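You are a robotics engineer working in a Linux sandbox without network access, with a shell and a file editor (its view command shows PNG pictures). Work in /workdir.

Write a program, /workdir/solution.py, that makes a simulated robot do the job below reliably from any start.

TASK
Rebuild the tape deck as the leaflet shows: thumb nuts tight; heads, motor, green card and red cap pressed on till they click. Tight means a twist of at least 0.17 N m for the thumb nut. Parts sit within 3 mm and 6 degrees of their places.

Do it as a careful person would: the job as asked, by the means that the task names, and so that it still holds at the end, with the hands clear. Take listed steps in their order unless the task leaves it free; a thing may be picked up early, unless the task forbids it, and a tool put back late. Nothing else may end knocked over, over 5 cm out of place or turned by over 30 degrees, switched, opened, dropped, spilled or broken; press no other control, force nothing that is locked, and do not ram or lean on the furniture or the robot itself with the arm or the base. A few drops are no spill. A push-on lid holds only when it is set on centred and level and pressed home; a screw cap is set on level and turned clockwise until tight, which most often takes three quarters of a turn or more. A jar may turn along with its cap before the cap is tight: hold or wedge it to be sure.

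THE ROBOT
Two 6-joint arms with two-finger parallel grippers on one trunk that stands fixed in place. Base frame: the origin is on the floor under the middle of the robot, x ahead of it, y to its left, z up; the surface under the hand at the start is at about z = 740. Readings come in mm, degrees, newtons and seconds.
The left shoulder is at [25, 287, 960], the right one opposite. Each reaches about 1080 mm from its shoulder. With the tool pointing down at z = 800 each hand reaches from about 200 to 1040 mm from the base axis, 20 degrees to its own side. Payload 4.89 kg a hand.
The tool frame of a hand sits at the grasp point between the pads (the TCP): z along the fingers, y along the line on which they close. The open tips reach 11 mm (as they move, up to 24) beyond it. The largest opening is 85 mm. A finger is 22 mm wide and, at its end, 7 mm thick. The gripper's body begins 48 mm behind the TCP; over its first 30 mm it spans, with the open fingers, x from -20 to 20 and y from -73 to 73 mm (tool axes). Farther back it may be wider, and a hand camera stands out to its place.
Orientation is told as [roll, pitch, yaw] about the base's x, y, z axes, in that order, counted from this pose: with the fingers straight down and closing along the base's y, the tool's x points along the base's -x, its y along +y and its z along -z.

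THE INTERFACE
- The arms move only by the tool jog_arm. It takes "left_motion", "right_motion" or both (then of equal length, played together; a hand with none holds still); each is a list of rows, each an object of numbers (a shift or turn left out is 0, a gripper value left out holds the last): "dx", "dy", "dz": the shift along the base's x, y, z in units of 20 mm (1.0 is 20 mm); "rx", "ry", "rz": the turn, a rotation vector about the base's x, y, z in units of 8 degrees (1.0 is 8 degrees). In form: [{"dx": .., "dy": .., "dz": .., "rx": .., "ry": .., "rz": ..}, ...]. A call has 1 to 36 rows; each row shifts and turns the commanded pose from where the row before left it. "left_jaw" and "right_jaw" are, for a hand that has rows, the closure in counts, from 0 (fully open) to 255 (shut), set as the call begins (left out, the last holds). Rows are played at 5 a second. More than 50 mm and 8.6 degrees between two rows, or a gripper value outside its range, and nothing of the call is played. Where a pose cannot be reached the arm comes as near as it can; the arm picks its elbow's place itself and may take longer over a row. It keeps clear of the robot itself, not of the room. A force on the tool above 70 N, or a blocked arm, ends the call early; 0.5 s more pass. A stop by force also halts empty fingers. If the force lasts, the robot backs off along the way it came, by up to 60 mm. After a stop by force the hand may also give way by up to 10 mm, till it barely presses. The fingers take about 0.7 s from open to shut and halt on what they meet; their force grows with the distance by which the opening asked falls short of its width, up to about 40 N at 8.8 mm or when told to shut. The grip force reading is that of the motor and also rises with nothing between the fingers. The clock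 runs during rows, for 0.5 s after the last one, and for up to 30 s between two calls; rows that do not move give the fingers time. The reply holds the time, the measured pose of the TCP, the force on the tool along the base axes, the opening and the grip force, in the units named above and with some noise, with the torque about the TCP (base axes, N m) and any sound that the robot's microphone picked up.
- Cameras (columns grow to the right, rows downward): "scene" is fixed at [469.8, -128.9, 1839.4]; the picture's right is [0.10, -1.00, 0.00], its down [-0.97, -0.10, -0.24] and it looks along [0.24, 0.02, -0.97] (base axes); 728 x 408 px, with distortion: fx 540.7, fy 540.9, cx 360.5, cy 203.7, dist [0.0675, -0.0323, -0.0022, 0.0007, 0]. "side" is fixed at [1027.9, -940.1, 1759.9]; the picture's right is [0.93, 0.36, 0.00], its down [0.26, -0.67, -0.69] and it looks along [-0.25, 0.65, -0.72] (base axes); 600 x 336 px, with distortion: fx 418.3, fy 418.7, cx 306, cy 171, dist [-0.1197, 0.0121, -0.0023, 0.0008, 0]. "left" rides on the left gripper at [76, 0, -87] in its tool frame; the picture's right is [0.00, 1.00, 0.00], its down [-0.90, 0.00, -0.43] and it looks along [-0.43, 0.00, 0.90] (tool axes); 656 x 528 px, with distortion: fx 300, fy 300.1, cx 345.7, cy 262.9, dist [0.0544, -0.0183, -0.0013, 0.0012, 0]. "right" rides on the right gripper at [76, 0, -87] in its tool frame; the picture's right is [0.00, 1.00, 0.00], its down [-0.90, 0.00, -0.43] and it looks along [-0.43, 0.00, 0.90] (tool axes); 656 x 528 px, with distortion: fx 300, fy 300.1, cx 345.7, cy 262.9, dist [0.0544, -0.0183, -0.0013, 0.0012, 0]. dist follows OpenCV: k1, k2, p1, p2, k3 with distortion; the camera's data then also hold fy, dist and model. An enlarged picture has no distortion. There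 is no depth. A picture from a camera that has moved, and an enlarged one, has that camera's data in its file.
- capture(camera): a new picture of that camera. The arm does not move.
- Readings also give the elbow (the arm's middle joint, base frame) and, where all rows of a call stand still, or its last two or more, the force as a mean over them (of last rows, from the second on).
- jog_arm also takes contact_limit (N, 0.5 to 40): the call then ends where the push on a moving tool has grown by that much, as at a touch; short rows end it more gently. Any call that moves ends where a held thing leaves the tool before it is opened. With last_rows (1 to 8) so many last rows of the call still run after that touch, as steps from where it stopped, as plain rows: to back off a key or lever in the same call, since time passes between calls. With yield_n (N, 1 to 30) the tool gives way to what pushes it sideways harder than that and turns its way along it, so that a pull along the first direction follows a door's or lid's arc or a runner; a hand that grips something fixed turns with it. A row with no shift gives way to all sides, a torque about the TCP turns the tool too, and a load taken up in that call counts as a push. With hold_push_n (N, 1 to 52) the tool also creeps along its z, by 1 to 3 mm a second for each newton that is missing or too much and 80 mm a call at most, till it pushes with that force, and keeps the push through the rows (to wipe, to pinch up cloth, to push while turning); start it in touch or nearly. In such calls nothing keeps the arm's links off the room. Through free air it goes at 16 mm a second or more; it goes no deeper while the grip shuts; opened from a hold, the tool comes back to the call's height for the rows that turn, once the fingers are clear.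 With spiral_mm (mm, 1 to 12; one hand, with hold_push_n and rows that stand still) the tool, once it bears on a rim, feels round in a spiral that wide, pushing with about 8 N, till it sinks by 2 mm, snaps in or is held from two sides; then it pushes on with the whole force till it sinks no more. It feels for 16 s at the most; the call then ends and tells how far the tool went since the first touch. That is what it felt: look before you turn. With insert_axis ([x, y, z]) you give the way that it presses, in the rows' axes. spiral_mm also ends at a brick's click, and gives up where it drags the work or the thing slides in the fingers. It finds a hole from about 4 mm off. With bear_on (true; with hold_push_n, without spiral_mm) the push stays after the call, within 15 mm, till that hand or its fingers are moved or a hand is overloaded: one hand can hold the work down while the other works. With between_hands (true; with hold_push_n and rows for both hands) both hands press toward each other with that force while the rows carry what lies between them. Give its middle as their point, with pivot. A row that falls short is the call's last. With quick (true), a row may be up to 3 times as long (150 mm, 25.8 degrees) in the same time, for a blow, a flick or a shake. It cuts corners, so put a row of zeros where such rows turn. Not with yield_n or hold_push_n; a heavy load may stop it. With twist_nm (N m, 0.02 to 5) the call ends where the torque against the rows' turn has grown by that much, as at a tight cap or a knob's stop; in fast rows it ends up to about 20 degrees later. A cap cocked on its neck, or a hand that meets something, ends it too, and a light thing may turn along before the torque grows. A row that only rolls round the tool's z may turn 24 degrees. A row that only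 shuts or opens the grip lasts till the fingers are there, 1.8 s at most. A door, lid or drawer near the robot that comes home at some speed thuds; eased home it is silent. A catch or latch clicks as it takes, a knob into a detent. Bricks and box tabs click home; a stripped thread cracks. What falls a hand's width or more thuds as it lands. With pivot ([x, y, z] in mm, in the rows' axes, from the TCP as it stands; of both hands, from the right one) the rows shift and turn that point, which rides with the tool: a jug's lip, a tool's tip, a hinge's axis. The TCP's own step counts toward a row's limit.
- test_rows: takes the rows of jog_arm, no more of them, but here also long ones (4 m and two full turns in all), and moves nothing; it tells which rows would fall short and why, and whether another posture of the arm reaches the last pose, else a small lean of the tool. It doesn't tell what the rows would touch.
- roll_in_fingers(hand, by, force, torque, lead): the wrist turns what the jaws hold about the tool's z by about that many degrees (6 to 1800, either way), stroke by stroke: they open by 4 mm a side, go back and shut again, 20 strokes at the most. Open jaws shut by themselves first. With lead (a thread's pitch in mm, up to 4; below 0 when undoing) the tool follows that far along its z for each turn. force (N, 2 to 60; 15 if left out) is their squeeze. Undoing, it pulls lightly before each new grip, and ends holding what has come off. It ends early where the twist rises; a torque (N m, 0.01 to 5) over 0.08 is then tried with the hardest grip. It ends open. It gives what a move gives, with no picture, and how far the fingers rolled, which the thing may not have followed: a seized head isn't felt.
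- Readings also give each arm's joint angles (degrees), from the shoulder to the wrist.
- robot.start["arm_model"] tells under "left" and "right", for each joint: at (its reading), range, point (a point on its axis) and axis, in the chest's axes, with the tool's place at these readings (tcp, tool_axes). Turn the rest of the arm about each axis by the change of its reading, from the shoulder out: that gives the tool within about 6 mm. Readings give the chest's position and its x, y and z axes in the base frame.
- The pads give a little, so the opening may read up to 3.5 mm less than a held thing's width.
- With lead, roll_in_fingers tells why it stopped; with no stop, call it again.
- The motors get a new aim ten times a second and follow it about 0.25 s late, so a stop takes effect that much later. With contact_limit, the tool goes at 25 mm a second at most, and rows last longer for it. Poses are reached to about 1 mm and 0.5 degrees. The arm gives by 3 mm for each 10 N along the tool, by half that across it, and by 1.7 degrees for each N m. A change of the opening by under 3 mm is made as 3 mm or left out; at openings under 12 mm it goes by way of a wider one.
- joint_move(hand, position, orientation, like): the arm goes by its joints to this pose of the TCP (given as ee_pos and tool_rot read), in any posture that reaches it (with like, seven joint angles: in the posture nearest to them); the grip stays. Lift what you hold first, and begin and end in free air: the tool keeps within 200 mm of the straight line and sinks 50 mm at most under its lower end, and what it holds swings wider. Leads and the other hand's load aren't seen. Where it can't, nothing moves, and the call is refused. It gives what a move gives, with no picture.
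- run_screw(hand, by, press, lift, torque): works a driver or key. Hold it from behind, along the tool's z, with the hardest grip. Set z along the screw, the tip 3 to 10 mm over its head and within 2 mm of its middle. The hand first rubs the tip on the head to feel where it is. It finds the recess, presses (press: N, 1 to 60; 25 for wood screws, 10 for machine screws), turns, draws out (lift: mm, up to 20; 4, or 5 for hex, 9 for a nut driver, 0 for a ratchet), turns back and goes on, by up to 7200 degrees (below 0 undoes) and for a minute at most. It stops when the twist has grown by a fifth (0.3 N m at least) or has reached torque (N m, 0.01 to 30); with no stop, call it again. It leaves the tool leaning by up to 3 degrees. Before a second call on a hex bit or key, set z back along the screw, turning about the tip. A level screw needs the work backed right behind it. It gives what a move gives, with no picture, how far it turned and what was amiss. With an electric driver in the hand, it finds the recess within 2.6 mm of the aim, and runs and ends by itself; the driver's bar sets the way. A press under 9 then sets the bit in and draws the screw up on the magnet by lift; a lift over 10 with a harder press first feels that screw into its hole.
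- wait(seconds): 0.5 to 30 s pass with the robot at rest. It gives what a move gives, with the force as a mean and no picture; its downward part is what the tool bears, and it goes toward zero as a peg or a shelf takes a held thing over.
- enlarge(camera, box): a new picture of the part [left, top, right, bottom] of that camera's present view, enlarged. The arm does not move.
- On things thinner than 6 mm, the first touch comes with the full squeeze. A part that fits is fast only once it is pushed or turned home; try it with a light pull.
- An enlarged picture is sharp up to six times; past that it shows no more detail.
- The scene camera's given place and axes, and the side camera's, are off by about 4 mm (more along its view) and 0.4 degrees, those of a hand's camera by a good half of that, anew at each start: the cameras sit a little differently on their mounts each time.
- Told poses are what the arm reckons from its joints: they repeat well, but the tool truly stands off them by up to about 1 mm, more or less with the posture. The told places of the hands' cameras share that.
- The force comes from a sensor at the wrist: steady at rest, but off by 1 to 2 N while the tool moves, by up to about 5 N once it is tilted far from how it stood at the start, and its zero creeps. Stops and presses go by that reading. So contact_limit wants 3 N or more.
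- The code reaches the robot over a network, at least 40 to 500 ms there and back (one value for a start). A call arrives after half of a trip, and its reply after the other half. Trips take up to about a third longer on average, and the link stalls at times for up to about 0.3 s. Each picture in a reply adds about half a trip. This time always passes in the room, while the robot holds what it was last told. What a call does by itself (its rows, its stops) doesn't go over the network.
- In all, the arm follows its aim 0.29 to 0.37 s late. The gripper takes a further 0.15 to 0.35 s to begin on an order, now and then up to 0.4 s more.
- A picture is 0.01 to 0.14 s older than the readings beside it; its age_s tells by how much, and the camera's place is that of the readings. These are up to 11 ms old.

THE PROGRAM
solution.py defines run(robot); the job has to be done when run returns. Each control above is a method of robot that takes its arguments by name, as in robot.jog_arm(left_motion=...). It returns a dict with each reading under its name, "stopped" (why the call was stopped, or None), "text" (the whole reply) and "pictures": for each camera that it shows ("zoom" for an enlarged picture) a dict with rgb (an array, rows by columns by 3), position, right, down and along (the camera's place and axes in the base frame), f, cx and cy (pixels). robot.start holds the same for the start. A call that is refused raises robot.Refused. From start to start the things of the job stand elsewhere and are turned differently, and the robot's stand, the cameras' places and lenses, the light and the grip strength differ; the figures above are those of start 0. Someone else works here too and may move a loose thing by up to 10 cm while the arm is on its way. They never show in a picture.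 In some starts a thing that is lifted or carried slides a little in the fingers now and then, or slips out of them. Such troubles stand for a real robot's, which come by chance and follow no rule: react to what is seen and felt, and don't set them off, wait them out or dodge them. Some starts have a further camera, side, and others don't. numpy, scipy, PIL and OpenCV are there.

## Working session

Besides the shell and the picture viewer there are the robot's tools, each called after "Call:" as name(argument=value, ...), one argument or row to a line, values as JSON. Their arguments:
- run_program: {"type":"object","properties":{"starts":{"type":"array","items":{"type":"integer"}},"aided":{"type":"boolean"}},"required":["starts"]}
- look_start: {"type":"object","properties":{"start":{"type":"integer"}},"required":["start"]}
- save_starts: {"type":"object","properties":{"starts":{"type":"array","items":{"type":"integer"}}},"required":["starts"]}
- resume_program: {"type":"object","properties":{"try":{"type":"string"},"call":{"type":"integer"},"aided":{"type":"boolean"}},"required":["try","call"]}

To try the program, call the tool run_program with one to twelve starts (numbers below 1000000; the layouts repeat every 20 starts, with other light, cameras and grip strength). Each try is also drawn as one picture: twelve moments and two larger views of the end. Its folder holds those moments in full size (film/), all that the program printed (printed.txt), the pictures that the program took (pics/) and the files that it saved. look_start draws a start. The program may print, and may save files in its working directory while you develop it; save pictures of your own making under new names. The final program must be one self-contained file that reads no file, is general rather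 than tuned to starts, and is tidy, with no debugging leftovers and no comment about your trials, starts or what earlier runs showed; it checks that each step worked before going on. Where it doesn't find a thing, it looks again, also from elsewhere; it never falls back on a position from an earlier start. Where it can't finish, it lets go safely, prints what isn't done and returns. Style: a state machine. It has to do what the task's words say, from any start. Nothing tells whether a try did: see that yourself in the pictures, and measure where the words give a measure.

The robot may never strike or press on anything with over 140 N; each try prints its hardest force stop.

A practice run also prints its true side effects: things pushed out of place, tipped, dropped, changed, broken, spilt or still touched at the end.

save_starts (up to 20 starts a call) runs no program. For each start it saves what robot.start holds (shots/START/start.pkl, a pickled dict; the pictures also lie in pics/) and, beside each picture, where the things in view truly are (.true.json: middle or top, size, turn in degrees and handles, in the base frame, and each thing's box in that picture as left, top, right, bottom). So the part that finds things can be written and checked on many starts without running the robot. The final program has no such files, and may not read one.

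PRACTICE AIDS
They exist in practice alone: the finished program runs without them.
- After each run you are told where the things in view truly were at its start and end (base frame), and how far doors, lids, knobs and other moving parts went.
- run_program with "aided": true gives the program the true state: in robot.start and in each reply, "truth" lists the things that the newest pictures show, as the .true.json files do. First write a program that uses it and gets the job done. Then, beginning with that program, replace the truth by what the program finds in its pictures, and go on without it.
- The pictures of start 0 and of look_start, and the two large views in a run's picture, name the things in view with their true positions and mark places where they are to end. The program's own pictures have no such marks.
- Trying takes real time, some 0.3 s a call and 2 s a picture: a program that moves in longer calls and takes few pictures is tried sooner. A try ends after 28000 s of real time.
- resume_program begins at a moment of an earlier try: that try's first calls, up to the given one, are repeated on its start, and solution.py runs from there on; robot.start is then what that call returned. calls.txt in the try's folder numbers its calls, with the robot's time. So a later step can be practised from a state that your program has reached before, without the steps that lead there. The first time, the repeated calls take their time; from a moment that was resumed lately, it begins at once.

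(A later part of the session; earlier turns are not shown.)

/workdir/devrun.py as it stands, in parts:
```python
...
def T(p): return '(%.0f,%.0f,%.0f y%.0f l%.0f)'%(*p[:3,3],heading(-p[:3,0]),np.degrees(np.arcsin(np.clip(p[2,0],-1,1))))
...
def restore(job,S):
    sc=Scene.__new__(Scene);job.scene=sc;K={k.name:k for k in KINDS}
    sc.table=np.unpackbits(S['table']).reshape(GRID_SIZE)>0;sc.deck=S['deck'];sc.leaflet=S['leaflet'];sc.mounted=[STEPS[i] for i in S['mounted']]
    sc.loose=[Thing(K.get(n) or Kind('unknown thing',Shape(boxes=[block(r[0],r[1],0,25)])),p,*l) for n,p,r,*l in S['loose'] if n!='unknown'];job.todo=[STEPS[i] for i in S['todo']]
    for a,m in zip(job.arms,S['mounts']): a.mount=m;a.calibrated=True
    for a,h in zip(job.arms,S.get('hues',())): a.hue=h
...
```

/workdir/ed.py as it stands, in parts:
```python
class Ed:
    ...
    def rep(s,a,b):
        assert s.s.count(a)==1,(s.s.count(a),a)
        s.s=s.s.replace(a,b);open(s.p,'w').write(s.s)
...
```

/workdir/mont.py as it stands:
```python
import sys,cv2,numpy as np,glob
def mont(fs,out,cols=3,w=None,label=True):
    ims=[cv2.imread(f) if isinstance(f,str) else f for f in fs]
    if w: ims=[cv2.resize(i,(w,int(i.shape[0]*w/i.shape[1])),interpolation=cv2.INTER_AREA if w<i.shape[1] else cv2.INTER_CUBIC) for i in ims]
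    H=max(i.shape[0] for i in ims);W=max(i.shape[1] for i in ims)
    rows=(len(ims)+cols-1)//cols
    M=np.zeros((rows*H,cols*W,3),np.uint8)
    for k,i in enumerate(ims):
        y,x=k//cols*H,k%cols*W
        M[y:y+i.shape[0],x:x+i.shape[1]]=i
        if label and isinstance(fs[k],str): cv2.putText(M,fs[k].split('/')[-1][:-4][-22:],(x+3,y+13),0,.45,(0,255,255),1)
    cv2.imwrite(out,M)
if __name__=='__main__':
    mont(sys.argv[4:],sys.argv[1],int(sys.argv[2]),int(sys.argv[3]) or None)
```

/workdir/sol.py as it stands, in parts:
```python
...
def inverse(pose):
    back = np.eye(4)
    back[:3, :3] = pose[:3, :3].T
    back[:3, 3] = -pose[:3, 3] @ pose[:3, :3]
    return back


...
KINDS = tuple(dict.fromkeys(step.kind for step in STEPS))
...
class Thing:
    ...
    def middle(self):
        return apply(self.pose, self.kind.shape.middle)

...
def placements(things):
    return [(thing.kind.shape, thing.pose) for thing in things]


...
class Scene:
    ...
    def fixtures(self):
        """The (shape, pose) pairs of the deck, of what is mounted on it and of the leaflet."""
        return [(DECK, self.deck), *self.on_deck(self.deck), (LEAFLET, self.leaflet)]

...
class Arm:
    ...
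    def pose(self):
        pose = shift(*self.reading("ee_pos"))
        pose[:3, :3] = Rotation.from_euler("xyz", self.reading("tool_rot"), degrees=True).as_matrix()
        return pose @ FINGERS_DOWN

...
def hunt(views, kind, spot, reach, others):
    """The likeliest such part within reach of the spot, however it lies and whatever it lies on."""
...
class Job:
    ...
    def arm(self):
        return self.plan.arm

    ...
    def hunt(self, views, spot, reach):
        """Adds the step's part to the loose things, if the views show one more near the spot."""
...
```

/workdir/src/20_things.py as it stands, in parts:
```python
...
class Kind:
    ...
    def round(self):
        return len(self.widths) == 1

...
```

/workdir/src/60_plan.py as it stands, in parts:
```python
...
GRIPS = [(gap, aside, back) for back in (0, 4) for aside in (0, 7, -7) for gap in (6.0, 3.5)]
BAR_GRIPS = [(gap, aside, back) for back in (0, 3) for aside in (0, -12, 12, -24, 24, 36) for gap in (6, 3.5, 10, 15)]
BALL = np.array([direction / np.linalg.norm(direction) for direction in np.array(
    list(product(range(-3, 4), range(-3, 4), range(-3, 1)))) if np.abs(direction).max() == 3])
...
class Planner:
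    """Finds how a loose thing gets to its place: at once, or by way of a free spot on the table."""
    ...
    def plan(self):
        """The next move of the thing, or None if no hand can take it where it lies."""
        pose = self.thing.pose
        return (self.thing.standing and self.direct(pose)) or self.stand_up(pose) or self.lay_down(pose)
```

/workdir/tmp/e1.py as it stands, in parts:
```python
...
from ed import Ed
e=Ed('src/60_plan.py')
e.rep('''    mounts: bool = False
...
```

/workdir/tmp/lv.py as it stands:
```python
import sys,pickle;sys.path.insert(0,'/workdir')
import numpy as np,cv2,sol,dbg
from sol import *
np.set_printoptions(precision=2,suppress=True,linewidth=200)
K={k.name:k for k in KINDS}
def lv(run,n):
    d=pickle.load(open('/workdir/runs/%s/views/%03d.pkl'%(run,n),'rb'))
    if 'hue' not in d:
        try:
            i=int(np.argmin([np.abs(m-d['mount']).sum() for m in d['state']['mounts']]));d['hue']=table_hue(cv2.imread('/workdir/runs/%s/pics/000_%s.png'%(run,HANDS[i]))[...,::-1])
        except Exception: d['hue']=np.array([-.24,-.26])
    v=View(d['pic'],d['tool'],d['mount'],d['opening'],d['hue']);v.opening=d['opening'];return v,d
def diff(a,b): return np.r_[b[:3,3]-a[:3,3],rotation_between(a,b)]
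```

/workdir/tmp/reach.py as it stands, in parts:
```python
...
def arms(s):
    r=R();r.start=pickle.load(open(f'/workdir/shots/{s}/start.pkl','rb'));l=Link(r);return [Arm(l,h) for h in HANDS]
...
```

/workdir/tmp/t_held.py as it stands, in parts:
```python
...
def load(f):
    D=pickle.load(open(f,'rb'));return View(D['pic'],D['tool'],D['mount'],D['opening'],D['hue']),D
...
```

Call:
run_program(
  starts=[100,102,105,107,116,118,110,113],
)

```text
start 100: the program ran to its end; ended at 5258 s after 1924 calls; force stops 0; side effects: none; picture: runs/039_start100/film.png
truly, at the start (base frame, mm): deck chassis middle [757.0, -58.0, 779.0], turned 179.0 degrees; dull drum half middle [862.0, 433.0, 752.0], turned 102.0 degrees; shiny drum half middle [850.0, -237.0, 751.0], turned 84.0 degrees; large cam gear middle [673.0, 372.0, 749.0], turned 135.0 degrees; reel table middle [872.0, -374.0, 751.0], turned 6.0 degrees; reel table middle [963.0, 279.0, 751.0], turned -162.0 degrees; idler gear middle [557.0, -418.0, 748.0], turned 36.0 degrees; small gear middle [693.0, 141.0, 748.0], turned 155.0 degrees; guide roller middle [808.0, -362.0, 750.0], turned 68.0 degrees; guide roller middle [868.0, 131.0, 750.0], turned -119.0 degrees; pinch roller middle [611.0, -306.0, 751.0], turned 43.0 degrees; bridge bar middle [554.0, -32.0, 744.0], turned 81.0 degrees; roller cap middle [679.0, 79.0, 745.0], turned -112.0 degrees; loading motor middle [645.0, -201.0, 752.0], turned -21.0 degrees; erase head middle [613.0, 199.0, 747.0], turned 112.0 degrees; audio head middle [766.0, -332.0, 748.0], turned 16.0 degrees
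truly, at the end (base frame, mm): deck chassis middle [757.0, -58.0, 779.0], turned 179.0 degrees; dull drum half middle [787.0, -95.0, 782.0], turned -78.0 degrees; shiny drum half middle [787.0, -95.0, 795.0], turned 98.0 degrees; large cam gear middle [673.0, 372.0, 749.0], turned 135.0 degrees; reel table middle [825.0, -4.0, 777.0], turned -25.0 degrees; reel table middle [734.0, -2.0, 777.0], turned -147.0 degrees; idler gear middle [779.0, -3.0, 774.0], turned 80.0 degrees; small gear middle [693.0, 141.0, 748.0], turned 155.0 degrees; guide roller middle [808.0, -362.0, 750.0], turned 68.0 degrees; guide roller middle [868.0, 131.0, 750.0], turned -119.0 degrees; pinch roller middle [611.0, -306.0, 751.0], turned 43.0 degrees; bridge bar middle [757.0, -140.0, 804.0], turned -1.0 degrees; roller cap middle [679.0, 79.0, 745.0], turned -112.0 degrees; loading motor middle [645.0, -201.0, 752.0], turned -21.0 degrees; erase head middle [613.0, 199.0, 747.0], turned 112.0 degrees; audio head middle [766.0, -332.0, 748.0], turned 16.0 degrees
Stopped, because there is no green card that a hand can take.
Not mounted: green card, black reel table, idler gear, white reel table, bridge bar
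The tape deck is rebuilt.

start 102: the program ran to its end; ended at 5716 s after 2077 calls; force stops 0; side effects: none; picture: runs/039_start102/film.png
truly, at the start (base frame, mm): deck chassis middle [710.0, -42.0, 779.0], turned -91.0 degrees; dull drum half middle [890.0, 205.0, 752.0], turned -8.0 degrees; shiny drum half middle [580.0, -354.0, 751.0], turned 80.0 degrees; large cam gear middle [784.0, 361.0, 749.0], turned -18.0 degrees; reel table middle [842.0, -363.0, 751.0], turned -131.0 degrees; reel table middle [690.0, 243.0, 751.0], turned -133.0 degrees; idler gear middle [630.0, -266.0, 748.0], turned 97.0 degrees; small gear middle [574.0, 114.0, 748.0], turned 116.0 degrees; guide roller middle [568.0, -277.0, 750.0], turned 178.0 degrees; guide roller middle [625.0, 143.0, 750.0], turned -40.0 degrees; pinch roller middle [823.0, -520.0, 751.0], turned 75.0 degrees; bridge bar middle [492.0, -3.0, 744.0], turned -83.0 degrees; roller cap middle [701.0, 348.0, 745.0], turned -101.0 degrees; loading motor middle [666.0, -472.0, 752.0], turned -44.0 degrees; erase head middle [843.0, 34.0, 747.0], turned 169.0 degrees; audio head middle [486.0, -248.0, 748.0], turned -113.0 degrees
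truly, at the end (base frame, mm): deck chassis middle [710.0, -42.0, 779.0], turned -91.0 degrees; dull drum half middle [748.0, -13.0, 782.0], turned 81.0 degrees; shiny drum half middle [747.0, -13.0, 795.0], turned 109.0 degrees; large cam gear middle [784.0, 361.0, 749.0], turned -18.0 degrees; reel table middle [656.0, 25.0, 777.0], turned -148.0 degrees; reel table middle [654.0, -65.0, 777.0], turned -166.0 degrees; idler gear middle [654.0, -20.0, 774.0], turned 136.0 degrees; small gear middle [574.0, 114.0, 748.0], turned 116.0 degrees; guide roller middle [568.0, -277.0, 750.0], turned 178.0 degrees; guide roller middle [625.0, 143.0, 750.0], turned -40.0 degrees; pinch roller middle [823.0, -520.0, 751.0], turned 75.0 degrees; bridge bar middle [792.0, -44.0, 804.0], turned -91.0 degrees; roller cap middle [701.0, 348.0, 745.0], turned -101.0 degrees; loading motor middle [666.0, -472.0, 752.0], turned -44.0 degrees; erase head middle [843.0, 34.0, 747.0], turned 169.0 degrees; audio head middle [486.0, -248.0, 748.0], turned -113.0 degrees
Stopped, because there is no green card that a hand can take.
Not mounted: green card, black reel table, idler gear, white reel table, bridge bar
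The tape deck is rebuilt.

start 105: the program ran to its end; ended at 1251 s after 500 calls; force stops 0; side effects: none; picture: runs/039_start105/film.png
truly, at the start (base frame, mm): deck chassis middle [711.0, -125.0, 779.0], turned 107.0 degrees; dull drum half middle [631.0, 96.0, 752.0], turned -75.0 degrees; shiny drum half middle [554.0, -469.0, 751.0], turned 12.0 degrees; large cam gear middle [697.0, 195.0, 749.0], turned 14.0 degrees; reel table middle [903.0, -530.0, 751.0], turned 154.0 degrees; reel table middle [823.0, 305.0, 751.0], turned -19.0 degrees; idler gear middle [814.0, -475.0, 748.0], turned 112.0 degrees; small gear middle [847.0, 207.0, 748.0], turned -24.0 degrees; guide roller middle [622.0, -430.0, 750.0], turned -33.0 degrees; guide roller middle [822.0, 97.0, 750.0], turned -41.0 degrees; pinch roller middle [461.0, 45.0, 751.0], turned 18.0 degrees; bridge bar middle [548.0, -120.0, 744.0], turned -90.0 degrees; roller cap middle [559.0, 164.0, 745.0], turned 40.0 degrees; loading motor middle [550.0, -311.0, 752.0], turned -109.0 degrees; erase head middle [721.0, 322.0, 747.0], turned -49.0 degrees; audio head middle [770.0, -384.0, 748.0], turned -163.0 degrees
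truly, at the end (base frame, mm): deck chassis middle [711.0, -125.0, 779.0], turned 107.0 degrees; dull drum half middle [686.0, -164.0, 782.0], turned 46.0 degrees; shiny drum half middle [686.0, -164.0, 795.0], turned 30.0 degrees; large cam gear middle [697.0, 195.0, 749.0], turned 14.0 degrees; reel table middle [784.0, -172.0, 777.0], turned -160.0 degrees; reel table middle [758.0, -86.0, 777.0], turned -47.0 degrees; idler gear middle [771.0, -129.0, 774.0], turned 69.0 degrees; small gear middle [847.0, 207.0, 748.0], turned -24.0 degrees; guide roller middle [622.0, -430.0, 750.0], turned -33.0 degrees; guide roller middle [822.0, 97.0, 750.0], turned -41.0 degrees; pinch roller middle [461.0, 45.0, 751.0], turned 18.0 degrees; bridge bar middle [633.0, -148.0, 804.0], turned 106.0 degrees; roller cap middle [559.0, 164.0, 745.0], turned 40.0 degrees; loading motor middle [550.0, -311.0, 752.0], turned -109.0 degrees; erase head middle [721.0, 322.0, 747.0], turned -49.0 degrees; audio head middle [770.0, -384.0, 748.0], turned -163.0 degrees
The tape deck is rebuilt.

start 107: the program ran to its end; ended at 1932 s after 668 calls; force stops 0; side effects: none; picture: runs/039_start107/film.png
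truly, at the start (base frame, mm): deck chassis middle [712.0, 22.0, 779.0], turned -1.0 degrees; dull drum half middle [573.0, 367.0, 752.0], turned 114.0 degrees; shiny drum half middle [579.0, -324.0, 751.0], turned -83.0 degrees; large cam gear middle [880.0, 261.0, 749.0], turned 68.0 degrees; reel table middle [473.0, -204.0, 751.0], turned -118.0 degrees; reel table middle [698.0, 316.0, 751.0], turned -46.0 degrees; idler gear middle [809.0, -242.0, 748.0], turned 36.0 degrees; small gear middle [718.0, 206.0, 748.0], turned 21.0 degrees; guide roller middle [870.0, -224.0, 750.0], turned -39.0 degrees; guide roller middle [789.0, 313.0, 750.0], turned -36.0 degrees; pinch roller middle [875.0, -290.0, 751.0], turned -137.0 degrees; bridge bar middle [540.0, -14.0, 744.0], turned -88.0 degrees; roller cap middle [483.0, 129.0, 745.0], turned 53.0 degrees; loading motor middle [686.0, -365.0, 752.0], turned -101.0 degrees; erase head middle [802.0, 376.0, 747.0], turned -55.0 degrees; audio head middle [668.0, -194.0, 748.0], turned -66.0 degrees
truly, at the end (base frame, mm): deck chassis middle [712.0, 22.0, 779.0], turned -1.0 degrees; dull drum half middle [682.0, 58.0, 782.0], turned -141.0 degrees; shiny drum half middle [683.0, 58.0, 795.0], turned -52.0 degrees; large cam gear middle [880.0, 261.0, 749.0], turned 68.0 degrees; reel table middle [645.0, -33.0, 777.0], turned -134.0 degrees; reel table middle [736.0, -34.0, 777.0], turned -77.0 degrees; idler gear middle [690.0, -34.0, 774.0], turned 80.0 degrees; small gear middle [718.0, 206.0, 748.0], turned 21.0 degrees; guide roller middle [870.0, -224.0, 750.0], turned -39.0 degrees; guide roller middle [789.0, 313.0, 750.0], turned -36.0 degrees; pinch roller middle [875.0, -290.0, 751.0], turned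 -137.0 degrees; bridge bar middle [673.0, 146.0, 776.0], turned 71.0 degrees; roller cap middle [483.0, 129.0, 745.0], turned 53.0 degrees; loading motor middle [686.0, -365.0, 752.0], turned -101.0 degrees; erase head middle [802.0, 376.0, 747.0], turned -55.0 degrees; audio head middle [668.0, -194.0, 748.0], turned -66.0 degrees
Stopped, because no hand can take the bridge bar where it lies.
Not mounted: bridge bar
The tape deck is rebuilt.

start 116: the program ran to its end; ended at 1385 s after 495 calls; force stops 0; side effects: none; picture: runs/039_start116/film.png
truly, at the start (base frame, mm): deck chassis middle [642.0, -104.0, 779.0], turned -88.0 degrees; dull drum half middle [674.0, 103.0, 752.0], turned 81.0 degrees; shiny drum half middle [516.0, -526.0, 751.0], turned 145.0 degrees; large cam gear middle [796.0, 193.0, 749.0], turned 171.0 degrees; reel table middle [692.0, -344.0, 751.0], turned 0.0 degrees; reel table middle [868.0, 288.0, 751.0], turned -130.0 degrees; idler gear middle [794.0, -499.0, 748.0], turned 85.0 degrees; small gear middle [626.0, 331.0, 748.0], turned -97.0 degrees; guide roller middle [720.0, -461.0, 750.0], turned -34.0 degrees; guide roller middle [726.0, 197.0, 750.0], turned 64.0 degrees; pinch roller middle [610.0, -309.0, 751.0], turned 36.0 degrees; bridge bar middle [504.0, -41.0, 744.0], turned -90.0 degrees; roller cap middle [612.0, 248.0, 745.0], turned 87.0 degrees; loading motor middle [723.0, -504.0, 752.0], turned -79.0 degrees; erase head middle [436.0, 176.0, 747.0], turned 120.0 degrees; audio head middle [536.0, -392.0, 748.0], turned -89.0 degrees
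truly, at the end (base frame, mm): deck chassis middle [641.0, -104.0, 779.0], turned -88.0 degrees; dull drum half middle [677.0, -72.0, 782.0], turned -157.0 degrees; shiny drum half middle [677.0, -72.0, 795.0], turned 162.0 degrees; large cam gear middle [796.0, 193.0, 749.0], turned 171.0 degrees; reel table middle [584.0, -39.0, 777.0], turned -89.0 degrees; reel table middle [587.0, -129.0, 777.0], turned -83.0 degrees; idler gear middle [585.0, -84.0, 774.0], turned -168.0 degrees; small gear middle [626.0, 331.0, 748.0], turned -97.0 degrees; guide roller middle [720.0, -461.0, 750.0], turned -34.0 degrees; guide roller middle [726.0, 197.0, 750.0], turned 64.0 degrees; pinch roller middle [610.0, -309.0, 751.0], turned 36.0 degrees; bridge bar middle [723.0, -102.0, 804.0], turned 92.0 degrees; roller cap middle [612.0, 248.0, 745.0], turned 87.0 degrees; loading motor middle [723.0, -504.0, 752.0], turned -79.0 degrees; erase head middle [436.0, 176.0, 747.0], turned 120.0 degrees; audio head middle [536.0, -392.0, 748.0], turned -89.0 degrees
The tape deck is rebuilt.

start 118: the program ran to its end; ended at 1498 s after 555 calls; force stops 0; side effects: none; picture: runs/039_start118/film.png
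truly, at the start (base frame, mm): deck chassis middle [650.0, -114.0, 779.0], turned -90.0 degrees; dull drum half middle [779.0, 83.0, 752.0], turned 115.0 degrees; shiny drum half middle [723.0, -460.0, 751.0], turned 117.0 degrees; large cam gear middle [476.0, 244.0, 749.0], turned -67.0 degrees; reel table middle [643.0, -340.0, 751.0], turned -100.0 degrees; reel table middle [668.0, 118.0, 751.0], turned -57.0 degrees; idler gear middle [473.0, -385.0, 748.0], turned 16.0 degrees; small gear middle [765.0, 295.0, 748.0], turned -89.0 degrees; guide roller middle [498.0, -252.0, 750.0], turned 22.0 degrees; guide roller middle [595.0, 263.0, 750.0], turned 5.0 degrees; pinch roller middle [489.0, -328.0, 751.0], turned 145.0 degrees; bridge bar middle [498.0, -41.0, 744.0], turned -92.0 degrees; roller cap middle [523.0, 146.0, 745.0], turned 82.0 degrees; loading motor middle [798.0, -198.0, 752.0], turned 125.0 degrees; erase head middle [558.0, 85.0, 747.0], turned 155.0 degrees; audio head middle [523.0, -578.0, 748.0], turned 147.0 degrees
truly, at the end (base frame, mm): deck chassis middle [650.0, -114.0, 779.0], turned -90.0 degrees; dull drum half middle [686.0, -84.0, 782.0], turned -126.0 degrees; shiny drum half middle [686.0, -84.0, 795.0], turned 131.0 degrees; large cam gear middle [476.0, 244.0, 749.0], turned -67.0 degrees; reel table middle [594.0, -48.0, 777.0], turned -116.0 degrees; reel table middle [594.0, -138.0, 777.0], turned -41.0 degrees; idler gear middle [594.0, -93.0, 774.0], turned 62.0 degrees; small gear middle [765.0, 295.0, 748.0], turned -89.0 degrees; guide roller middle [498.0, -252.0, 750.0], turned 22.0 degrees; guide roller middle [595.0, 263.0, 750.0], turned 5.0 degrees; pinch roller middle [489.0, -328.0, 751.0],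 turned 145.0 degrees; bridge bar middle [732.0, -114.0, 804.0], turned 90.0 degrees; roller cap middle [523.0, 146.0, 745.0], turned 82.0 degrees; loading motor middle [787.0, -201.0, 752.0], turned -134.0 degrees; erase head middle [558.0, 85.0, 747.0], turned 155.0 degrees; audio head middle [523.0, -578.0, 748.0], turned 147.0 degrees
The tape deck is rebuilt.

start 110: the program ran to its end; ended at 1778 s after 687 calls; force stops 0; side effects: none; picture: runs/039_start110/film.png
truly, at the start (base frame, mm): deck chassis middle [723.0, -21.0, 779.0], turned -79.0 degrees; dull drum half middle [677.0, 205.0, 752.0], turned -118.0 degrees; shiny drum half middle [526.0, -484.0, 751.0], turned 67.0 degrees; large cam gear middle [545.0, 223.0, 749.0], turned -107.0 degrees; reel table middle [577.0, -308.0, 751.0], turned 98.0 degrees; reel table middle [625.0, 339.0, 751.0], turned -110.0 degrees; idler gear middle [631.0, -471.0, 748.0], turned -77.0 degrees; small gear middle [816.0, 301.0, 748.0], turned 161.0 degrees; guide roller middle [670.0, -399.0, 750.0], turned 129.0 degrees; guide roller middle [809.0, 173.0, 750.0], turned -23.0 degrees; pinch roller middle [815.0, -440.0, 751.0], turned 69.0 degrees; bridge bar middle [536.0, 43.0, 744.0], turned -90.0 degrees; roller cap middle [817.0, 253.0, 745.0], turned 129.0 degrees; loading motor middle [605.0, -247.0, 752.0], turned -79.0 degrees; erase head middle [478.0, -44.0, 747.0], turned -19.0 degrees; audio head middle [660.0, -276.0, 748.0], turned -37.0 degrees
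truly, at the end (base frame, mm): deck chassis middle [723.0, -21.0, 779.0], turned -79.0 degrees; dull drum half middle [753.0, 15.0, 782.0], turned -1.0 degrees; shiny drum half middle [753.0, 16.0, 795.0], turned 111.0 degrees; large cam gear middle [545.0, 223.0, 749.0], turned -107.0 degrees; reel table middle [655.0, 33.0, 777.0], turned 64.0 degrees; reel table middle [673.0, -56.0, 777.0], turned -68.0 degrees; idler gear middle [664.0, -12.0, 774.0], turned -3.0 degrees; small gear middle [816.0, 301.0, 748.0], turned 161.0 degrees; guide roller middle [670.0, -399.0, 750.0], turned 129.0 degrees; guide roller middle [809.0, 173.0, 750.0], turned -23.0 degrees; pinch roller middle [815.0, -440.0, 751.0], turned 69.0 degrees; bridge bar middle [862.0, 68.0, 744.0], turned -93.0 degrees; roller cap middle [817.0, 253.0, 745.0], turned 129.0 degrees; loading motor middle [605.0, -247.0, 752.0], turned -79.0 degrees; erase head middle [478.0, -44.0, 747.0], turned -19.0 degrees; audio head middle [660.0, -276.0, 748.0], turned -37.0 degrees
Stopped, because no hand can take the bridge bar where it lies.
Not mounted: bridge bar
The tape deck is rebuilt.

start 113: the program ran to its end; ended at 3173 s after 1178 calls; force stops 0; side effects: none; picture: runs/039_start113/film.png
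truly, at the start (base frame, mm): deck chassis middle [731.0, -61.0, 779.0], turned -89.0 degrees; dull drum half middle [694.0, 134.0, 752.0], turned -94.0 degrees; shiny drum half middle [507.0, -282.0, 751.0], turned -113.0 degrees; large cam gear middle [848.0, 376.0, 749.0], turned 1.0 degrees; reel table middle [790.0, -280.0, 751.0], turned -5.0 degrees; reel table middle [645.0, 276.0, 751.0], turned 96.0 degrees; idler gear middle [719.0, -405.0, 748.0], turned 97.0 degrees; small gear middle [872.0, 75.0, 748.0], turned -43.0 degrees; guide roller middle [674.0, -384.0, 750.0], turned -172.0 degrees; guide roller middle [820.0, 321.0, 750.0], turned -176.0 degrees; pinch roller middle [500.0, -51.0, 751.0], turned 180.0 degrees; bridge bar middle [573.0, -44.0, 744.0], turned -96.0 degrees; roller cap middle [484.0, 62.0, 745.0], turned 135.0 degrees; loading motor middle [619.0, -247.0, 752.0], turned -165.0 degrees; erase head middle [522.0, 222.0, 747.0], turned 6.0 degrees; audio head middle [672.0, -265.0, 748.0], turned -91.0 degrees
truly, at the end (base frame, mm): deck chassis middle [731.0, -61.0, 779.0], turned -89.0 degrees; dull drum half middle [767.0, -29.0, 782.0], turned 27.0 degrees; shiny drum half middle [767.0, -30.0, 795.0], turned -96.0 degrees; large cam gear middle [848.0, 376.0, 749.0], turned 1.0 degrees; reel table middle [674.0, 4.0, 777.0], turned -49.0 degrees; reel table middle [676.0, -86.0, 777.0], turned 67.0 degrees; idler gear middle [675.0, -41.0, 774.0], turned 173.0 degrees; small gear middle [872.0, 75.0, 748.0], turned -43.0 degrees; guide roller middle [674.0, -384.0, 750.0], turned -172.0 degrees; guide roller middle [820.0, 321.0, 750.0], turned -176.0 degrees; pinch roller middle [500.0, -51.0, 751.0], turned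 180.0 degrees; bridge bar middle [614.0, -48.0, 744.0], turned -94.0 degrees; roller cap middle [484.0, 62.0, 745.0], turned 135.0 degrees; loading motor middle [619.0, -247.0, 752.0], turned -165.0 degrees; erase head middle [522.0, 222.0, 747.0], turned 6.0 degrees; audio head middle [672.0, -265.0, 748.0], turned -91.0 degrees
Stopped, because the green card does not come to lie well.
Not mounted: green card, black reel table, idler gear, white reel table, bridge bar
Stopped, because no hand can take the bridge bar where it lies.
Not mounted: bridge bar
The tape deck is rebuilt.
```

```bash
cd /workdir && for s in 100 102 113; do echo "=== $s"; grep -E 'TROUBLE|hunt|plan |GAVE|SOUND' runs/039_start$s/log.txt | awk '/DROP/{d=1} d' | cut -c1-150 | head -${N:-16}; done
```

```text
=== 100
  TROUBLE DROP at deck [-98.  50. 113.] open 0.0 grip 24 F [0.5, -0.2, -0.1] M [0.03, 0.07, 0.01] stop=None []
  #38 hunt [ 781. -115.  807.] [-0.28 -0.09 -0.96] 0.14 | [ 785. -119.  805.] [ 0.43 -0.35  0.83] 0.14 | [ 787. -119.  810.] [-0.02 -0.28 -0.96] 0.14
  TROUBLE there is no green card that a hand can take open 84.7 grip 0 F [0.3, -0.5, 0.5] M [0.12, 0.02, 0.01] stop=None ['1.72 times; it has an f, cx
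  #42 hunt [ 804. -100.  807.] [-0.14  0.42  0.9 ] 0.22 | [ 802. -106.  807.] [-0.49 -0.58  0.65] 0.21 | [805. -82. 806.] [0.52 0.25 0.82] 0.18
  #46 hunt 
  #50 hunt [799. -70. 802.] [-0.74  0.13 -0.66] 0.16 | [794. -72. 809.] [-0.19  0.51 -0.84] 0.15 | [794. -70. 799.] [-0.02 -0.57  0.82] 0.15
  TROUBLE there is no green card that a hand can take open 85.2 grip 0 F [0.8, -0.6, 1.1] M [0.13, 0.11, -0.01] stop=None ['1.72 times; it has an f, c
  #54 hunt 
  #58 hunt 
  #62 hunt 
  #66 hunt [790. -71. 804.] [-0.09  0.55  0.83] 0.25 | [772. -79. 802.] [-0.34  0.48  0.81] 0.25 | [781. -76. 811.] [ 0.13 -0.42 -0.9 ] 0.24
  #70 hunt 
  #74 hunt [794. -72. 809.] [-0.15  0.5  -0.85] 0.17 | [ 794. -116.  810.] [-0.01 -0.08 -1.  ] 0.14 | [793. -76. 808.] [-0.06  0.24 -0.97] 0.14
  TROUBLE there is no green card that a hand can take open 85.2 grip 0 F [0.5, -0.3, 0.8] M [0.09, 0.08, -0.04] stop=None ['1.72 times; it has an f, c
  #78 hunt 
  #82 hunt 
=== 102
  TROUBLE DROP at deck [-311. -131.  112.] open 0.0 grip 28 F [-0.8, -0.3, 0.3] M [0.04, -0.11, 0.0] stop=None []
  #35 hunt 
  TROUBLE there is no green card that a hand can take open 84.5 grip 0 F [-1.1, -0.4, 0.7] M [0.07, -0.18, 0.03] stop=None ['1.71 times; it has an f, 
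  #38 hunt [552. 324. 756.] [-0.  0.  1.] 0.68 | [552. 323. 766.] [ 0.03  0.03 -1.  ] 0.30 | [556. 326. 760.] [-0.58 -0.73 -0.36] 0.27
  plan left 1.2 w8 (552,324,780 y33 l-0) (763,54,806 y-92 l0) mounts
  TROUBLE DROP at deck [-98.  50. 112.] open 0.0 grip 28 F [-0.5, 0.7, -0.1] M [-0.11, -0.04, 0.01] stop=None []
  #43 hunt [745.   5. 808.] [-0.25 -0.14  0.96] 0.20 | [753.  11. 805.] [0.37 0.41 0.83] 0.19 | [740.   4. 811.] [-0.1  -0.26  0.96] 0.19
  #47 hunt 
  #51 hunt 
  #55 hunt 
  #59 hunt [767.  -9. 809.] [ 0.57  0.07 -0.82] 0.25 | [736. -34. 809.] [-0.36 -0.3   0.89] 0.22 | [732.   7. 812.] [-0.25  0.2   0.95] 0.21
  #63 hunt [746.   9. 810.] [-0.31 -0.14  0.94] 0.21 | [749.   9. 809.] [ 0.27 -0.87 -0.43] 0.21 | [743.   6. 812.] [-0.06 -0.31  0.95] 0.21
  #67 hunt 
  TROUBLE there is no green card that a hand can take open 84.8 grip 0 F [-0.4, 0.1, 0.1] M [-0.03, -0.05, 0.01] stop=None ['1.84 times; it has an f, 
  #71 hunt 
  #75 hunt 
=== 113
  TROUBLE DROP at deck [-126.   30.  112.] open 0.0 grip 29 F [-0.3, 0.4, -0.2] M [-0.08, -0.05, -0.01] stop=None []
  #35 hunt [703. 140. 762.] [-0.51  0.81  0.29] 0.26 | [702. 142. 764.] [ 0.05 -0.33  0.94] 0.24 | [703. 142. 762.] [-0.2   0.12  0.97] 0.24
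  TROUBLE there is no green card that a hand can take open 85.0 grip 0 F [-0.2, 1.0, -0.5] M [-0.14, -0.05, -0.05] stop=None ['1.72 times; it has an f
  #38 hunt [700. 150. 756.] [-0.  0.  1.] 0.70 | [698. 148. 755.] [0.21 0.12 0.97] 0.36 | [700. 150. 766.] [ 0.01 -0.01 -1.  ] 0.31
  plan right 0.7 w8 (700,150,780 y-60 l-0) (779,39,806 y91 l-0) mounts
  TROUBLE DROP at deck [-122.   34.  112.] open 0.0 grip 29 F [-0.2, 0.6, 0.1] M [-0.08, -0.03, 0.0] stop=None []
  #43 hunt [781. -47. 805.] [-0.53 -0.29  0.8 ] 0.21 | [777. -45. 809.] [-0.44  0.17  0.88] 0.18 | [755. -49. 808.] [ 0.08 -0.41  0.91] 0.18
  #47 hunt 
  #51 hunt [786. -29. 806.] [ 0.57  0.13 -0.81] 0.30 | [756. -49. 807.] [-0.34 -0.29  0.89] 0.24 | [786. -33. 805.] [ 0.52  0.01 -0.85] 0.23
  #55 hunt 
  TROUBLE the green card is not where it seemed to be open 84.2 grip 0 F [0.3, 1.5, -0.9] M [-0.2, 0.0, -0.07] stop=None ['3.48 times; it has an f, cx
  #59 hunt [768. -53. 806.] [-0.57  0.82 -0.05] 0.25 | [772. -55. 811.] [ 0.07 -0.37 -0.92] 0.25 | [767. -51. 811.] [ 0.46  0.85 -0.25] 0.21
  TROUBLE there is no green card that a hand can take open 84.2 grip 0 F [0.1, 0.8, -0.5] M [-0.09, 0.01, -0.04] stop=None ['1.72 times; it has an f, 
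  #63 hunt 
  #67 hunt [787. -26. 807.] [ 0.56  0.24 -0.79] 0.31 | [787. -30. 807.] [ 0.47  0.6  -0.64] 0.30 | [759. -13. 812.] [-0.42 -0.37  0.83] 0.25
  #71 hunt 
```

```bash
cd /workdir && for s in 107 110 113; do echo "=== $s"; awk '/bridge bar/{d=1} d' runs/039_start$s/log.txt | awk '/^== .*bridge/{d=1} d' | grep -E 'TROUBLE|hunt|plan |GAVE|TIPPED' | sed -e 's/ | .*//; s/ open .*//' | cut -c1-110 | head -42; done
```

```text
=== 107
  plan right 1.6 w18 (538,12,765 y-88 l0) (738,104,824 y179 l-0) mounts
  TROUBLE DROP at deck [-45.  48.  96.]
  #94 hunt [643. 116. 786.] [0.   0.35 0.94] 0.75
  #97 hunt [643. 116. 786.] [-0.01  0.35  0.94] 0.77
  TROUBLE no hand can take the bridge bar where it lies
  #101 hunt [646. 122. 785.] [0.01 0.35 0.94] 0.77
  #104 hunt [645. 119. 785.] [-0.01  0.36  0.93] 0.68
  TROUBLE no hand can take the bridge bar where it lies
  #108 hunt [643. 116. 787.] [0.02 0.34 0.94] 0.83
  TROUBLE no hand can take the bridge bar where it lies
  #112 hunt [643. 116. 787.] [0.02 0.35 0.94] 0.82
  plan left 5.5 w18 (652,141,801 y-114 l-4) (605,275,767 y-0 l15) aside
  #117 hunt [626. 274. 745.] [-0. -0.  1.] 0.83
  plan left 3.0 w18 (601,274,765 y0 l0) (738,104,824 y179 l0) mounts
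  TROUBLE DROP at deck [-12. 126.  97.]
  #122 hunt [673. 146. 775.] [ 0.86 -0.37 -0.35] 0.78
  TROUBLE no hand can take the bridge bar where it lies
  #126 hunt [672. 146. 775.] [ 0.86 -0.37 -0.35] 0.78
  #129 hunt [673. 146. 775.] [ 0.86 -0.37 -0.35] 0.76
  TROUBLE no hand can take the bridge bar where it lies
  #133 hunt [673. 146. 775.] [ 0.86 -0.37 -0.35] 0.75
  TROUBLE no hand can take the bridge bar where it lies
  #137 hunt [670. 137. 777.] [ 0.86 -0.37 -0.34] 0.78
  TROUBLE no hand can take the bridge bar where it lies
  #140 hunt [673. 146. 775.] [ 0.87 -0.37 -0.32] 0.73
  TROUBLE no hand can take the bridge bar where it lies
  #144 hunt [667. 128. 779.] [ 0.86 -0.37 -0.35] 0.72
  TROUBLE no hand can take the bridge bar where it lies
  #148 hunt [668. 134. 778.] [ 0.86 -0.37 -0.34] 0.66
  TROUBLE no hand can take the bridge bar where it lies
  #152 hunt [672. 146. 776.] [ 0.86 -0.37 -0.36] 0.86
  #155 hunt [672. 146. 775.] [ 0.86 -0.37 -0.34] 0.75
  TROUBLE no hand can take the bridge bar where it lies
  #159 hunt [666. 127. 780.] [ 0.86 -0.37 -0.35] 0.67
  TROUBLE no hand can take the bridge bar where it lies
  #163 hunt [670. 138. 777.] [ 0.87 -0.37 -0.34] 0.78
  TROUBLE no hand can take the bridge bar where it lies
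  #166 hunt [673. 146. 775.] [ 0.87 -0.37 -0.33] 0.74
  TROUBLE no hand can take the bridge bar where it lies
  #170 hunt [663. 117. 781.] [ 0.87 -0.37 -0.34] 0.69
  TROUBLE no hand can take the bridge bar where it lies
  #174 hunt [668. 133. 778.] [ 0.86 -0.37 -0.35] 0.68
=== 110
  plan right 0.5 w18 (536,17,765 y90 l0) (808,-30,824 y101 l-0) mounts
  TROUBLE DROP at deck [-32. -65.  97.]
  #96 hunt [537.  42. 744.] [0.02 0.   1.  ] 0.86
  plan right 1.0 w18 (537,67,765 y-91 l-0) (808,-30,824 y101 l-0) mounts
  TROUBLE DROP at deck [ 8. 52. 96.]
  #101 hunt [802. -16. 772.] [-0.13  0.33  0.94] 0.71
  #104 hunt [802. -16. 772.] [-0.13  0.33  0.93] 0.70
  plan left 25.4 w18 (834,15,790 y-155 l-28) (933,350,767 y-0 l-25) aside
  #109 hunt [975. 350. 745.] [ 0.01 -0.01  1.  ] 0.86
  plan left 2.2 w18 (949,350,765 y-1 l0) (808,-30,824 y101 l-0) mounts
  TROUBLE DROP at deck [-108.  163.   97.]
  #114 hunt [918. 182. 744.] [-0.04  0.05  1.  ] 0.84
  plan left 18.9 w18 (878,146,767 y42 l-15) (921,350,767 y0 l-15) aside
  #119 hunt [974. 350. 745.] [0.   0.01 1.  ] 0.85
  plan left 2.2 w18 (949,350,765 y0 l0) (808,-30,824 y101 l-0) mounts
  TROUBLE DROP at deck [-108.  164.   97.]
  #124 hunt [905. 204. 744.] [-0.03  0.03  1.  ] 0.84
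  plan left 12.8 w18 (875,175,767 y44 l-15) (933,350,767 y-0 l-15) aside
  #129 hunt [975. 350. 744.] [0. 0. 1.] 0.85
  plan left 2.3 w18 (950,350,765 y-0 l0) (808,-30,824 y101 l-0) mounts
  TROUBLE DROP at deck [26. 81. 97.]
  #134 hunt [863.  68. 743.] [-0.03 -0.    1.  ] 0.87
  TROUBLE no hand can take the bridge bar where it lies
  #137 hunt [863.  68. 743.] [-0.04 -0.    1.  ] 0.87
  TROUBLE no hand can take the bridge bar where it lies
  #141 hunt [862.  60. 743.] [-0.04 -0.    1.  ] 0.74
  TROUBLE no hand can take the bridge bar where it lies
  #145 hunt [863.  68. 743.] [-0.04 -0.01  1.  ] 0.76
  TROUBLE no hand can take the bridge bar where it lies
  #149 hunt [863.  68. 743.] [-0.02 -0.01  1.  ] 0.86
  TROUBLE no hand can take the bridge bar where it lies
  #152 hunt [863.  68. 743.] [-0.04 -0.    1.  ] 0.86
  TROUBLE no hand can take the bridge bar where it lies
  #156 hunt [863.  68. 743.] [-0.04 -0.01  1.  ] 0.77
  TROUBLE no hand can take the bridge bar where it lies
  #160 hunt [863.  68. 743.] [-0.03 -0.    1.  ] 0.87
  TROUBLE no hand can take the bridge bar where it lies
  #164 hunt [862.  60. 743.] [-0.06 -0.    1.  ] 0.71
  TROUBLE no hand can take the bridge bar where it lies
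  #167 hunt [862.  68. 743.] [-0.03 -0.01  1.  ] 0.87
  TROUBLE no hand can take the bridge bar where it lies
  #171 hunt [863.  68. 743.] [-0.04 -0.01  1.  ] 0.87
=== 113
  plan right 0.5 w18 (569,-70,765 y84 l0) (814,-84,824 y91 l-0) mounts
  TROUBLE DROP at deck [ 18. -22.  97.]
  #212 hunt [614. -48. 744.] [0.01 0.   1.  ] 0.83
  TROUBLE no hand can take the bridge bar where it lies
  #215 hunt [614. -48. 744.] [0. 0. 1.] 0.82
  TROUBLE no hand can take the bridge bar where it lies
  #219 hunt [614. -47. 744.] [-0.04  0.01  1.  ] 0.83
  TROUBLE no hand can take the bridge bar where it lies
  #223 hunt [614. -48. 744.] [-0.  0.  1.] 0.80
  TROUBLE no hand can take the bridge bar where it lies
  #227 hunt [614. -47. 744.] [0. 0. 1.] 0.81
  TROUBLE no hand can take the bridge bar where it lies
  #231 hunt [614. -47. 744.] [-0.04  0.    1.  ] 0.85
  TROUBLE no hand can take the bridge bar where it lies
  #234 hunt [614. -48. 745.] [0.01 0.   1.  ] 0.81
  TROUBLE no hand can take the bridge bar where it lies
  #238 hunt [614. -47. 744.] [-0.  0.  1.] 0.80
  TROUBLE no hand can take the bridge bar where it lies
  #242 hunt [614. -47. 745.] [-0.  0.  1.] 0.77
  TROUBLE no hand can take the bridge bar where it lies
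  #246 hunt [614. -47. 744.] [-0.05  0.    1.  ] 0.86
  TROUBLE no hand can take the bridge bar where it lies
  #250 hunt [614. -47. 744.] [0. 0. 1.] 0.81
  TROUBLE no hand can take the bridge bar where it lies
  #253 hunt [614. -48. 744.] [0.01 0.   1.  ] 0.83
  TROUBLE no hand can take the bridge bar where it lies
  #257 hunt [614. -47. 744.] [-0.04  0.    1.  ] 0.83
  TROUBLE no hand can take the bridge bar where it lies
  #261 hunt [614. -47. 744.] [0. 0. 1.] 0.81
  TROUBLE no hand can take the bridge bar where it lies
  #265 hunt [614. -47. 744.] [-0.04  0.    1.  ] 0.84
  TROUBLE no hand can take the bridge bar where it lies
  #269 hunt [614. -47. 744.] [-0.03  0.    1.  ] 0.85
  TROUBLE no hand can take the bridge bar where it lies
  #273 hunt [614. -47. 744.] [-0.01 -0.    1.  ] 0.81
  TROUBLE no hand can take the bridge bar where it lies
  #276 hunt [614. -48. 744.] [-0.  0.  1.] 0.83
  TROUBLE no hand can take the bridge bar where it lies
  #280 hunt [614. -47. 744.] [-0.01  0.    1.  ] 0.81
  TROUBLE no hand can take the bridge bar where it lies
  #284 hunt [614. -47. 744.] [-0.04  0.    1.  ] 0.83
  TROUBLE no hand can take the bridge bar where it lies
```

```bash
cd /workdir && python mont.py tmp/m.jpg 3 540 runs/039_start100/dbg/038_hunt.jpg runs/039_start102/dbg/043_hunt.jpg runs/039_start113/dbg/043_hunt.jpg runs/039_start107/dbg/122_hunt.jpg runs/039_start110/dbg/134_hunt.jpg runs/039_start113/dbg/212_hunt.jpg
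```

```text
(no output)
```

View /workdir/tmp/m.jpg

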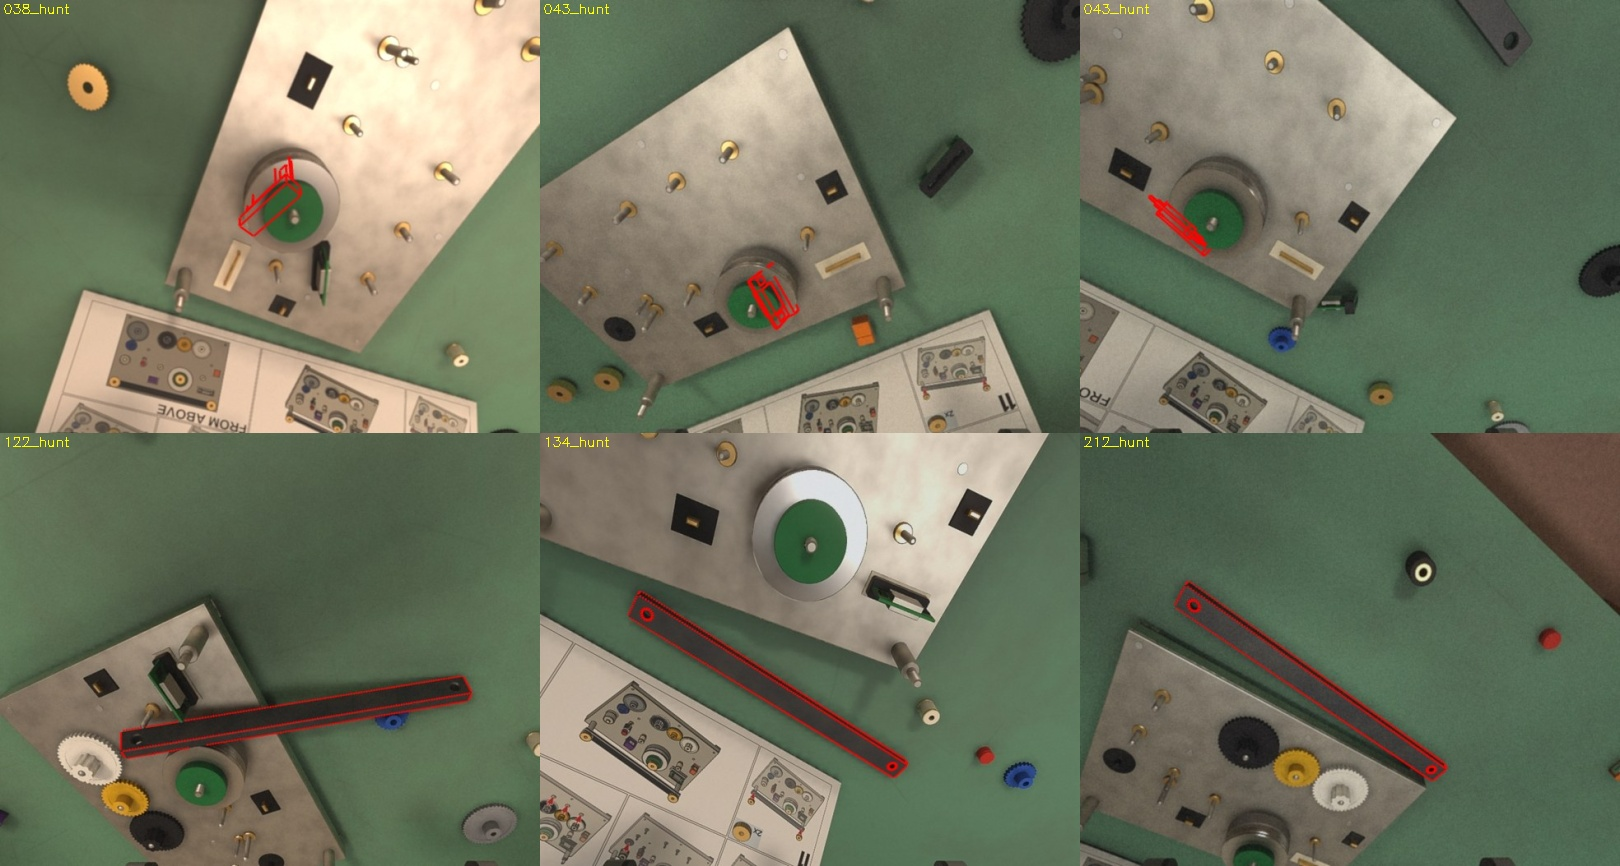

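```bash
cd /workdir && grep -h -A6 '== pick \[bridge' runs/039_start1{05,16,18}/log.txt | grep -E 'plan|lifted|gripped' | cut -c1-110 | head -12
cat > tmp/t_barplan.py <<'EOF'
import sys,time;sys.path.insert(0,'/workdir/tmp')
from lv import *
import devrun,sol,os
from reach import arms
sol.trace=lambda *a:None
class J: arms=[]
F='/workdir/tmp/barposes.pkl';C=pickle.load(open(F,'rb')) if os.path.exists(F) else {}
for arg in sys.argv[1:]:
    run,n=arg.split(':');n=int(n);vd=[lv(run,k) for k in (n,n+1,n+2)];d=vd[0][1];j=J();devrun.restore(j,d['state']);sc=j.scene;kind=K[d['kind']]
    if arg not in C:
        oth=sc.fixtures()+placements(t for t in sc.loose if t.likeness>.6 or t.kind is kind)
        C[arg]=hunt([v for v,_ in vd],kind,d['spot'],d['reach'],oth).pose;pickle.dump(C,open(F,'wb'))
    q=Thing(kind,C[arg],1);A=arms(0);t0=time.time();sc.loose=[t for t in sc.loose if t.kind in KINDS and t.kind is not kind]
    pl=Planner(sc,A,q,j.todo[0]);p=pl.plan()
    print(arg,q.middle.round(),q.pose[2,:3],'%s %.1f w%.0f o%.0f %s>%s off %.0f'%(p.arm.name[0],p.cost,p.width,p.opening,devrun.T(p.pick),devrun.T(p.put),(inverse(q.pose)@p.pick)[0,3]) if p else 'NONE','%.0fs'%(time.time()-t0),flush=True)
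EOF
python - <<'EOF'
from ed import Ed
e=Ed('src/60_plan.py')
e.rep('''BAR_GRIPS = [(gap, aside, back) for back in (0, 3) for aside in (0, -12, 12, -24, 24, 36) for gap in (6, 3.5, 10, 15)]
''','''BAR_GRIPS = [(gap, aside, back) for aside in (0, -12, -24, *range(12, 97, 12)) for back in (0, 3)
             for gap in (6.0, 3.5, 10.0, 15.0)]
''')
EOF
sh build.sh; python tmp/t_barplan.py 039_start107:97 039_start107:122 039_start110:134 039_start113:212 039_start110:104 039_start110:114
```

```text
  plan right 0.6 w18 (547,-146,765 y90 l0) (626,-124,824 y-74 l0) mounts
   gripped open 18.0 grip 33 F [0.0, 0.8, 1.0] M [-0.14, 0.05, -0.03] stop=None []
   lifted open 18.0 grip 33 F [0.5, 0.5, -1.3] M [-0.1, 0.06, -0.01] stop=None []
  plan right 1.0 w18 (560,-90,765 y-100 l0) (626,-124,824 y-74 l0) mounts
   gripped open 18.0 grip 32 F [0.2, 0.3, 0.5] M [-0.03, 0.05, -0.02] stop=None []
   lifted open 18.0 grip 33 F [1.0, 0.7, -1.0] M [-0.08, 0.14, -0.02] stop=None []
  plan right 1.0 w18 (560,-89,765 y-100 l-0) (626,-124,824 y-74 l0) mounts
   gripped open 18.0 grip 33 F [0.9, 0.3, 0.7] M [-0.04, 0.07, -0.03] stop=None []
   lifted open 18.0 grip 33 F [0.7, 0.4, -1.3] M [-0.02, 0.1, -0.03] stop=None []
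  plan right 1.0 w18 (560,-89,765 y-100 l0) (626,-124,824 y-74 l0) mounts
   gripped open 18.0 grip 33 F [0.1, 0.6, 0.3] M [-0.11, 0.09, -0.02] stop=None []
   lifted open 18.0 grip 32 F [0.5, 0.6, -1.4] M [-0.09, 0.04, -0.03] stop=None []
039_start107:97 [643. 116. 786.] [-0.32 -0.16  0.94] NONE 0s
039_start107:122 [673. 146. 775.] [-0.2   0.92 -0.35] NONE 0s
039_start110:134 [862.  68. 744.] [-0. -0.  1.] l 39.5 w18 o30 (867,160,767 y-93 l-35)>(882,350,767 y-0 l-35) off 93 1s
039_start113:212 [614. -48. 744.] [0. 0. 1.] r 33.6 w18 o25 (609,-126,767 y86 l-15)>(583,311,767 y30 l-15) off -78 1s
039_start110:104 [802. -16. 772.] [-0.08 -0.35  0.93] l 24.9 w18 o38 (834,16,792 y-151 l-19)>(933,350,770 y0 l-15) off 42 0s
039_start110:114 [918. 182. 744.] [-0. -0.  1.] l 18.5 w18 o30 (878,146,767 y42 l-15)>(921,350,767 y0 l-15) off -54 0s
```

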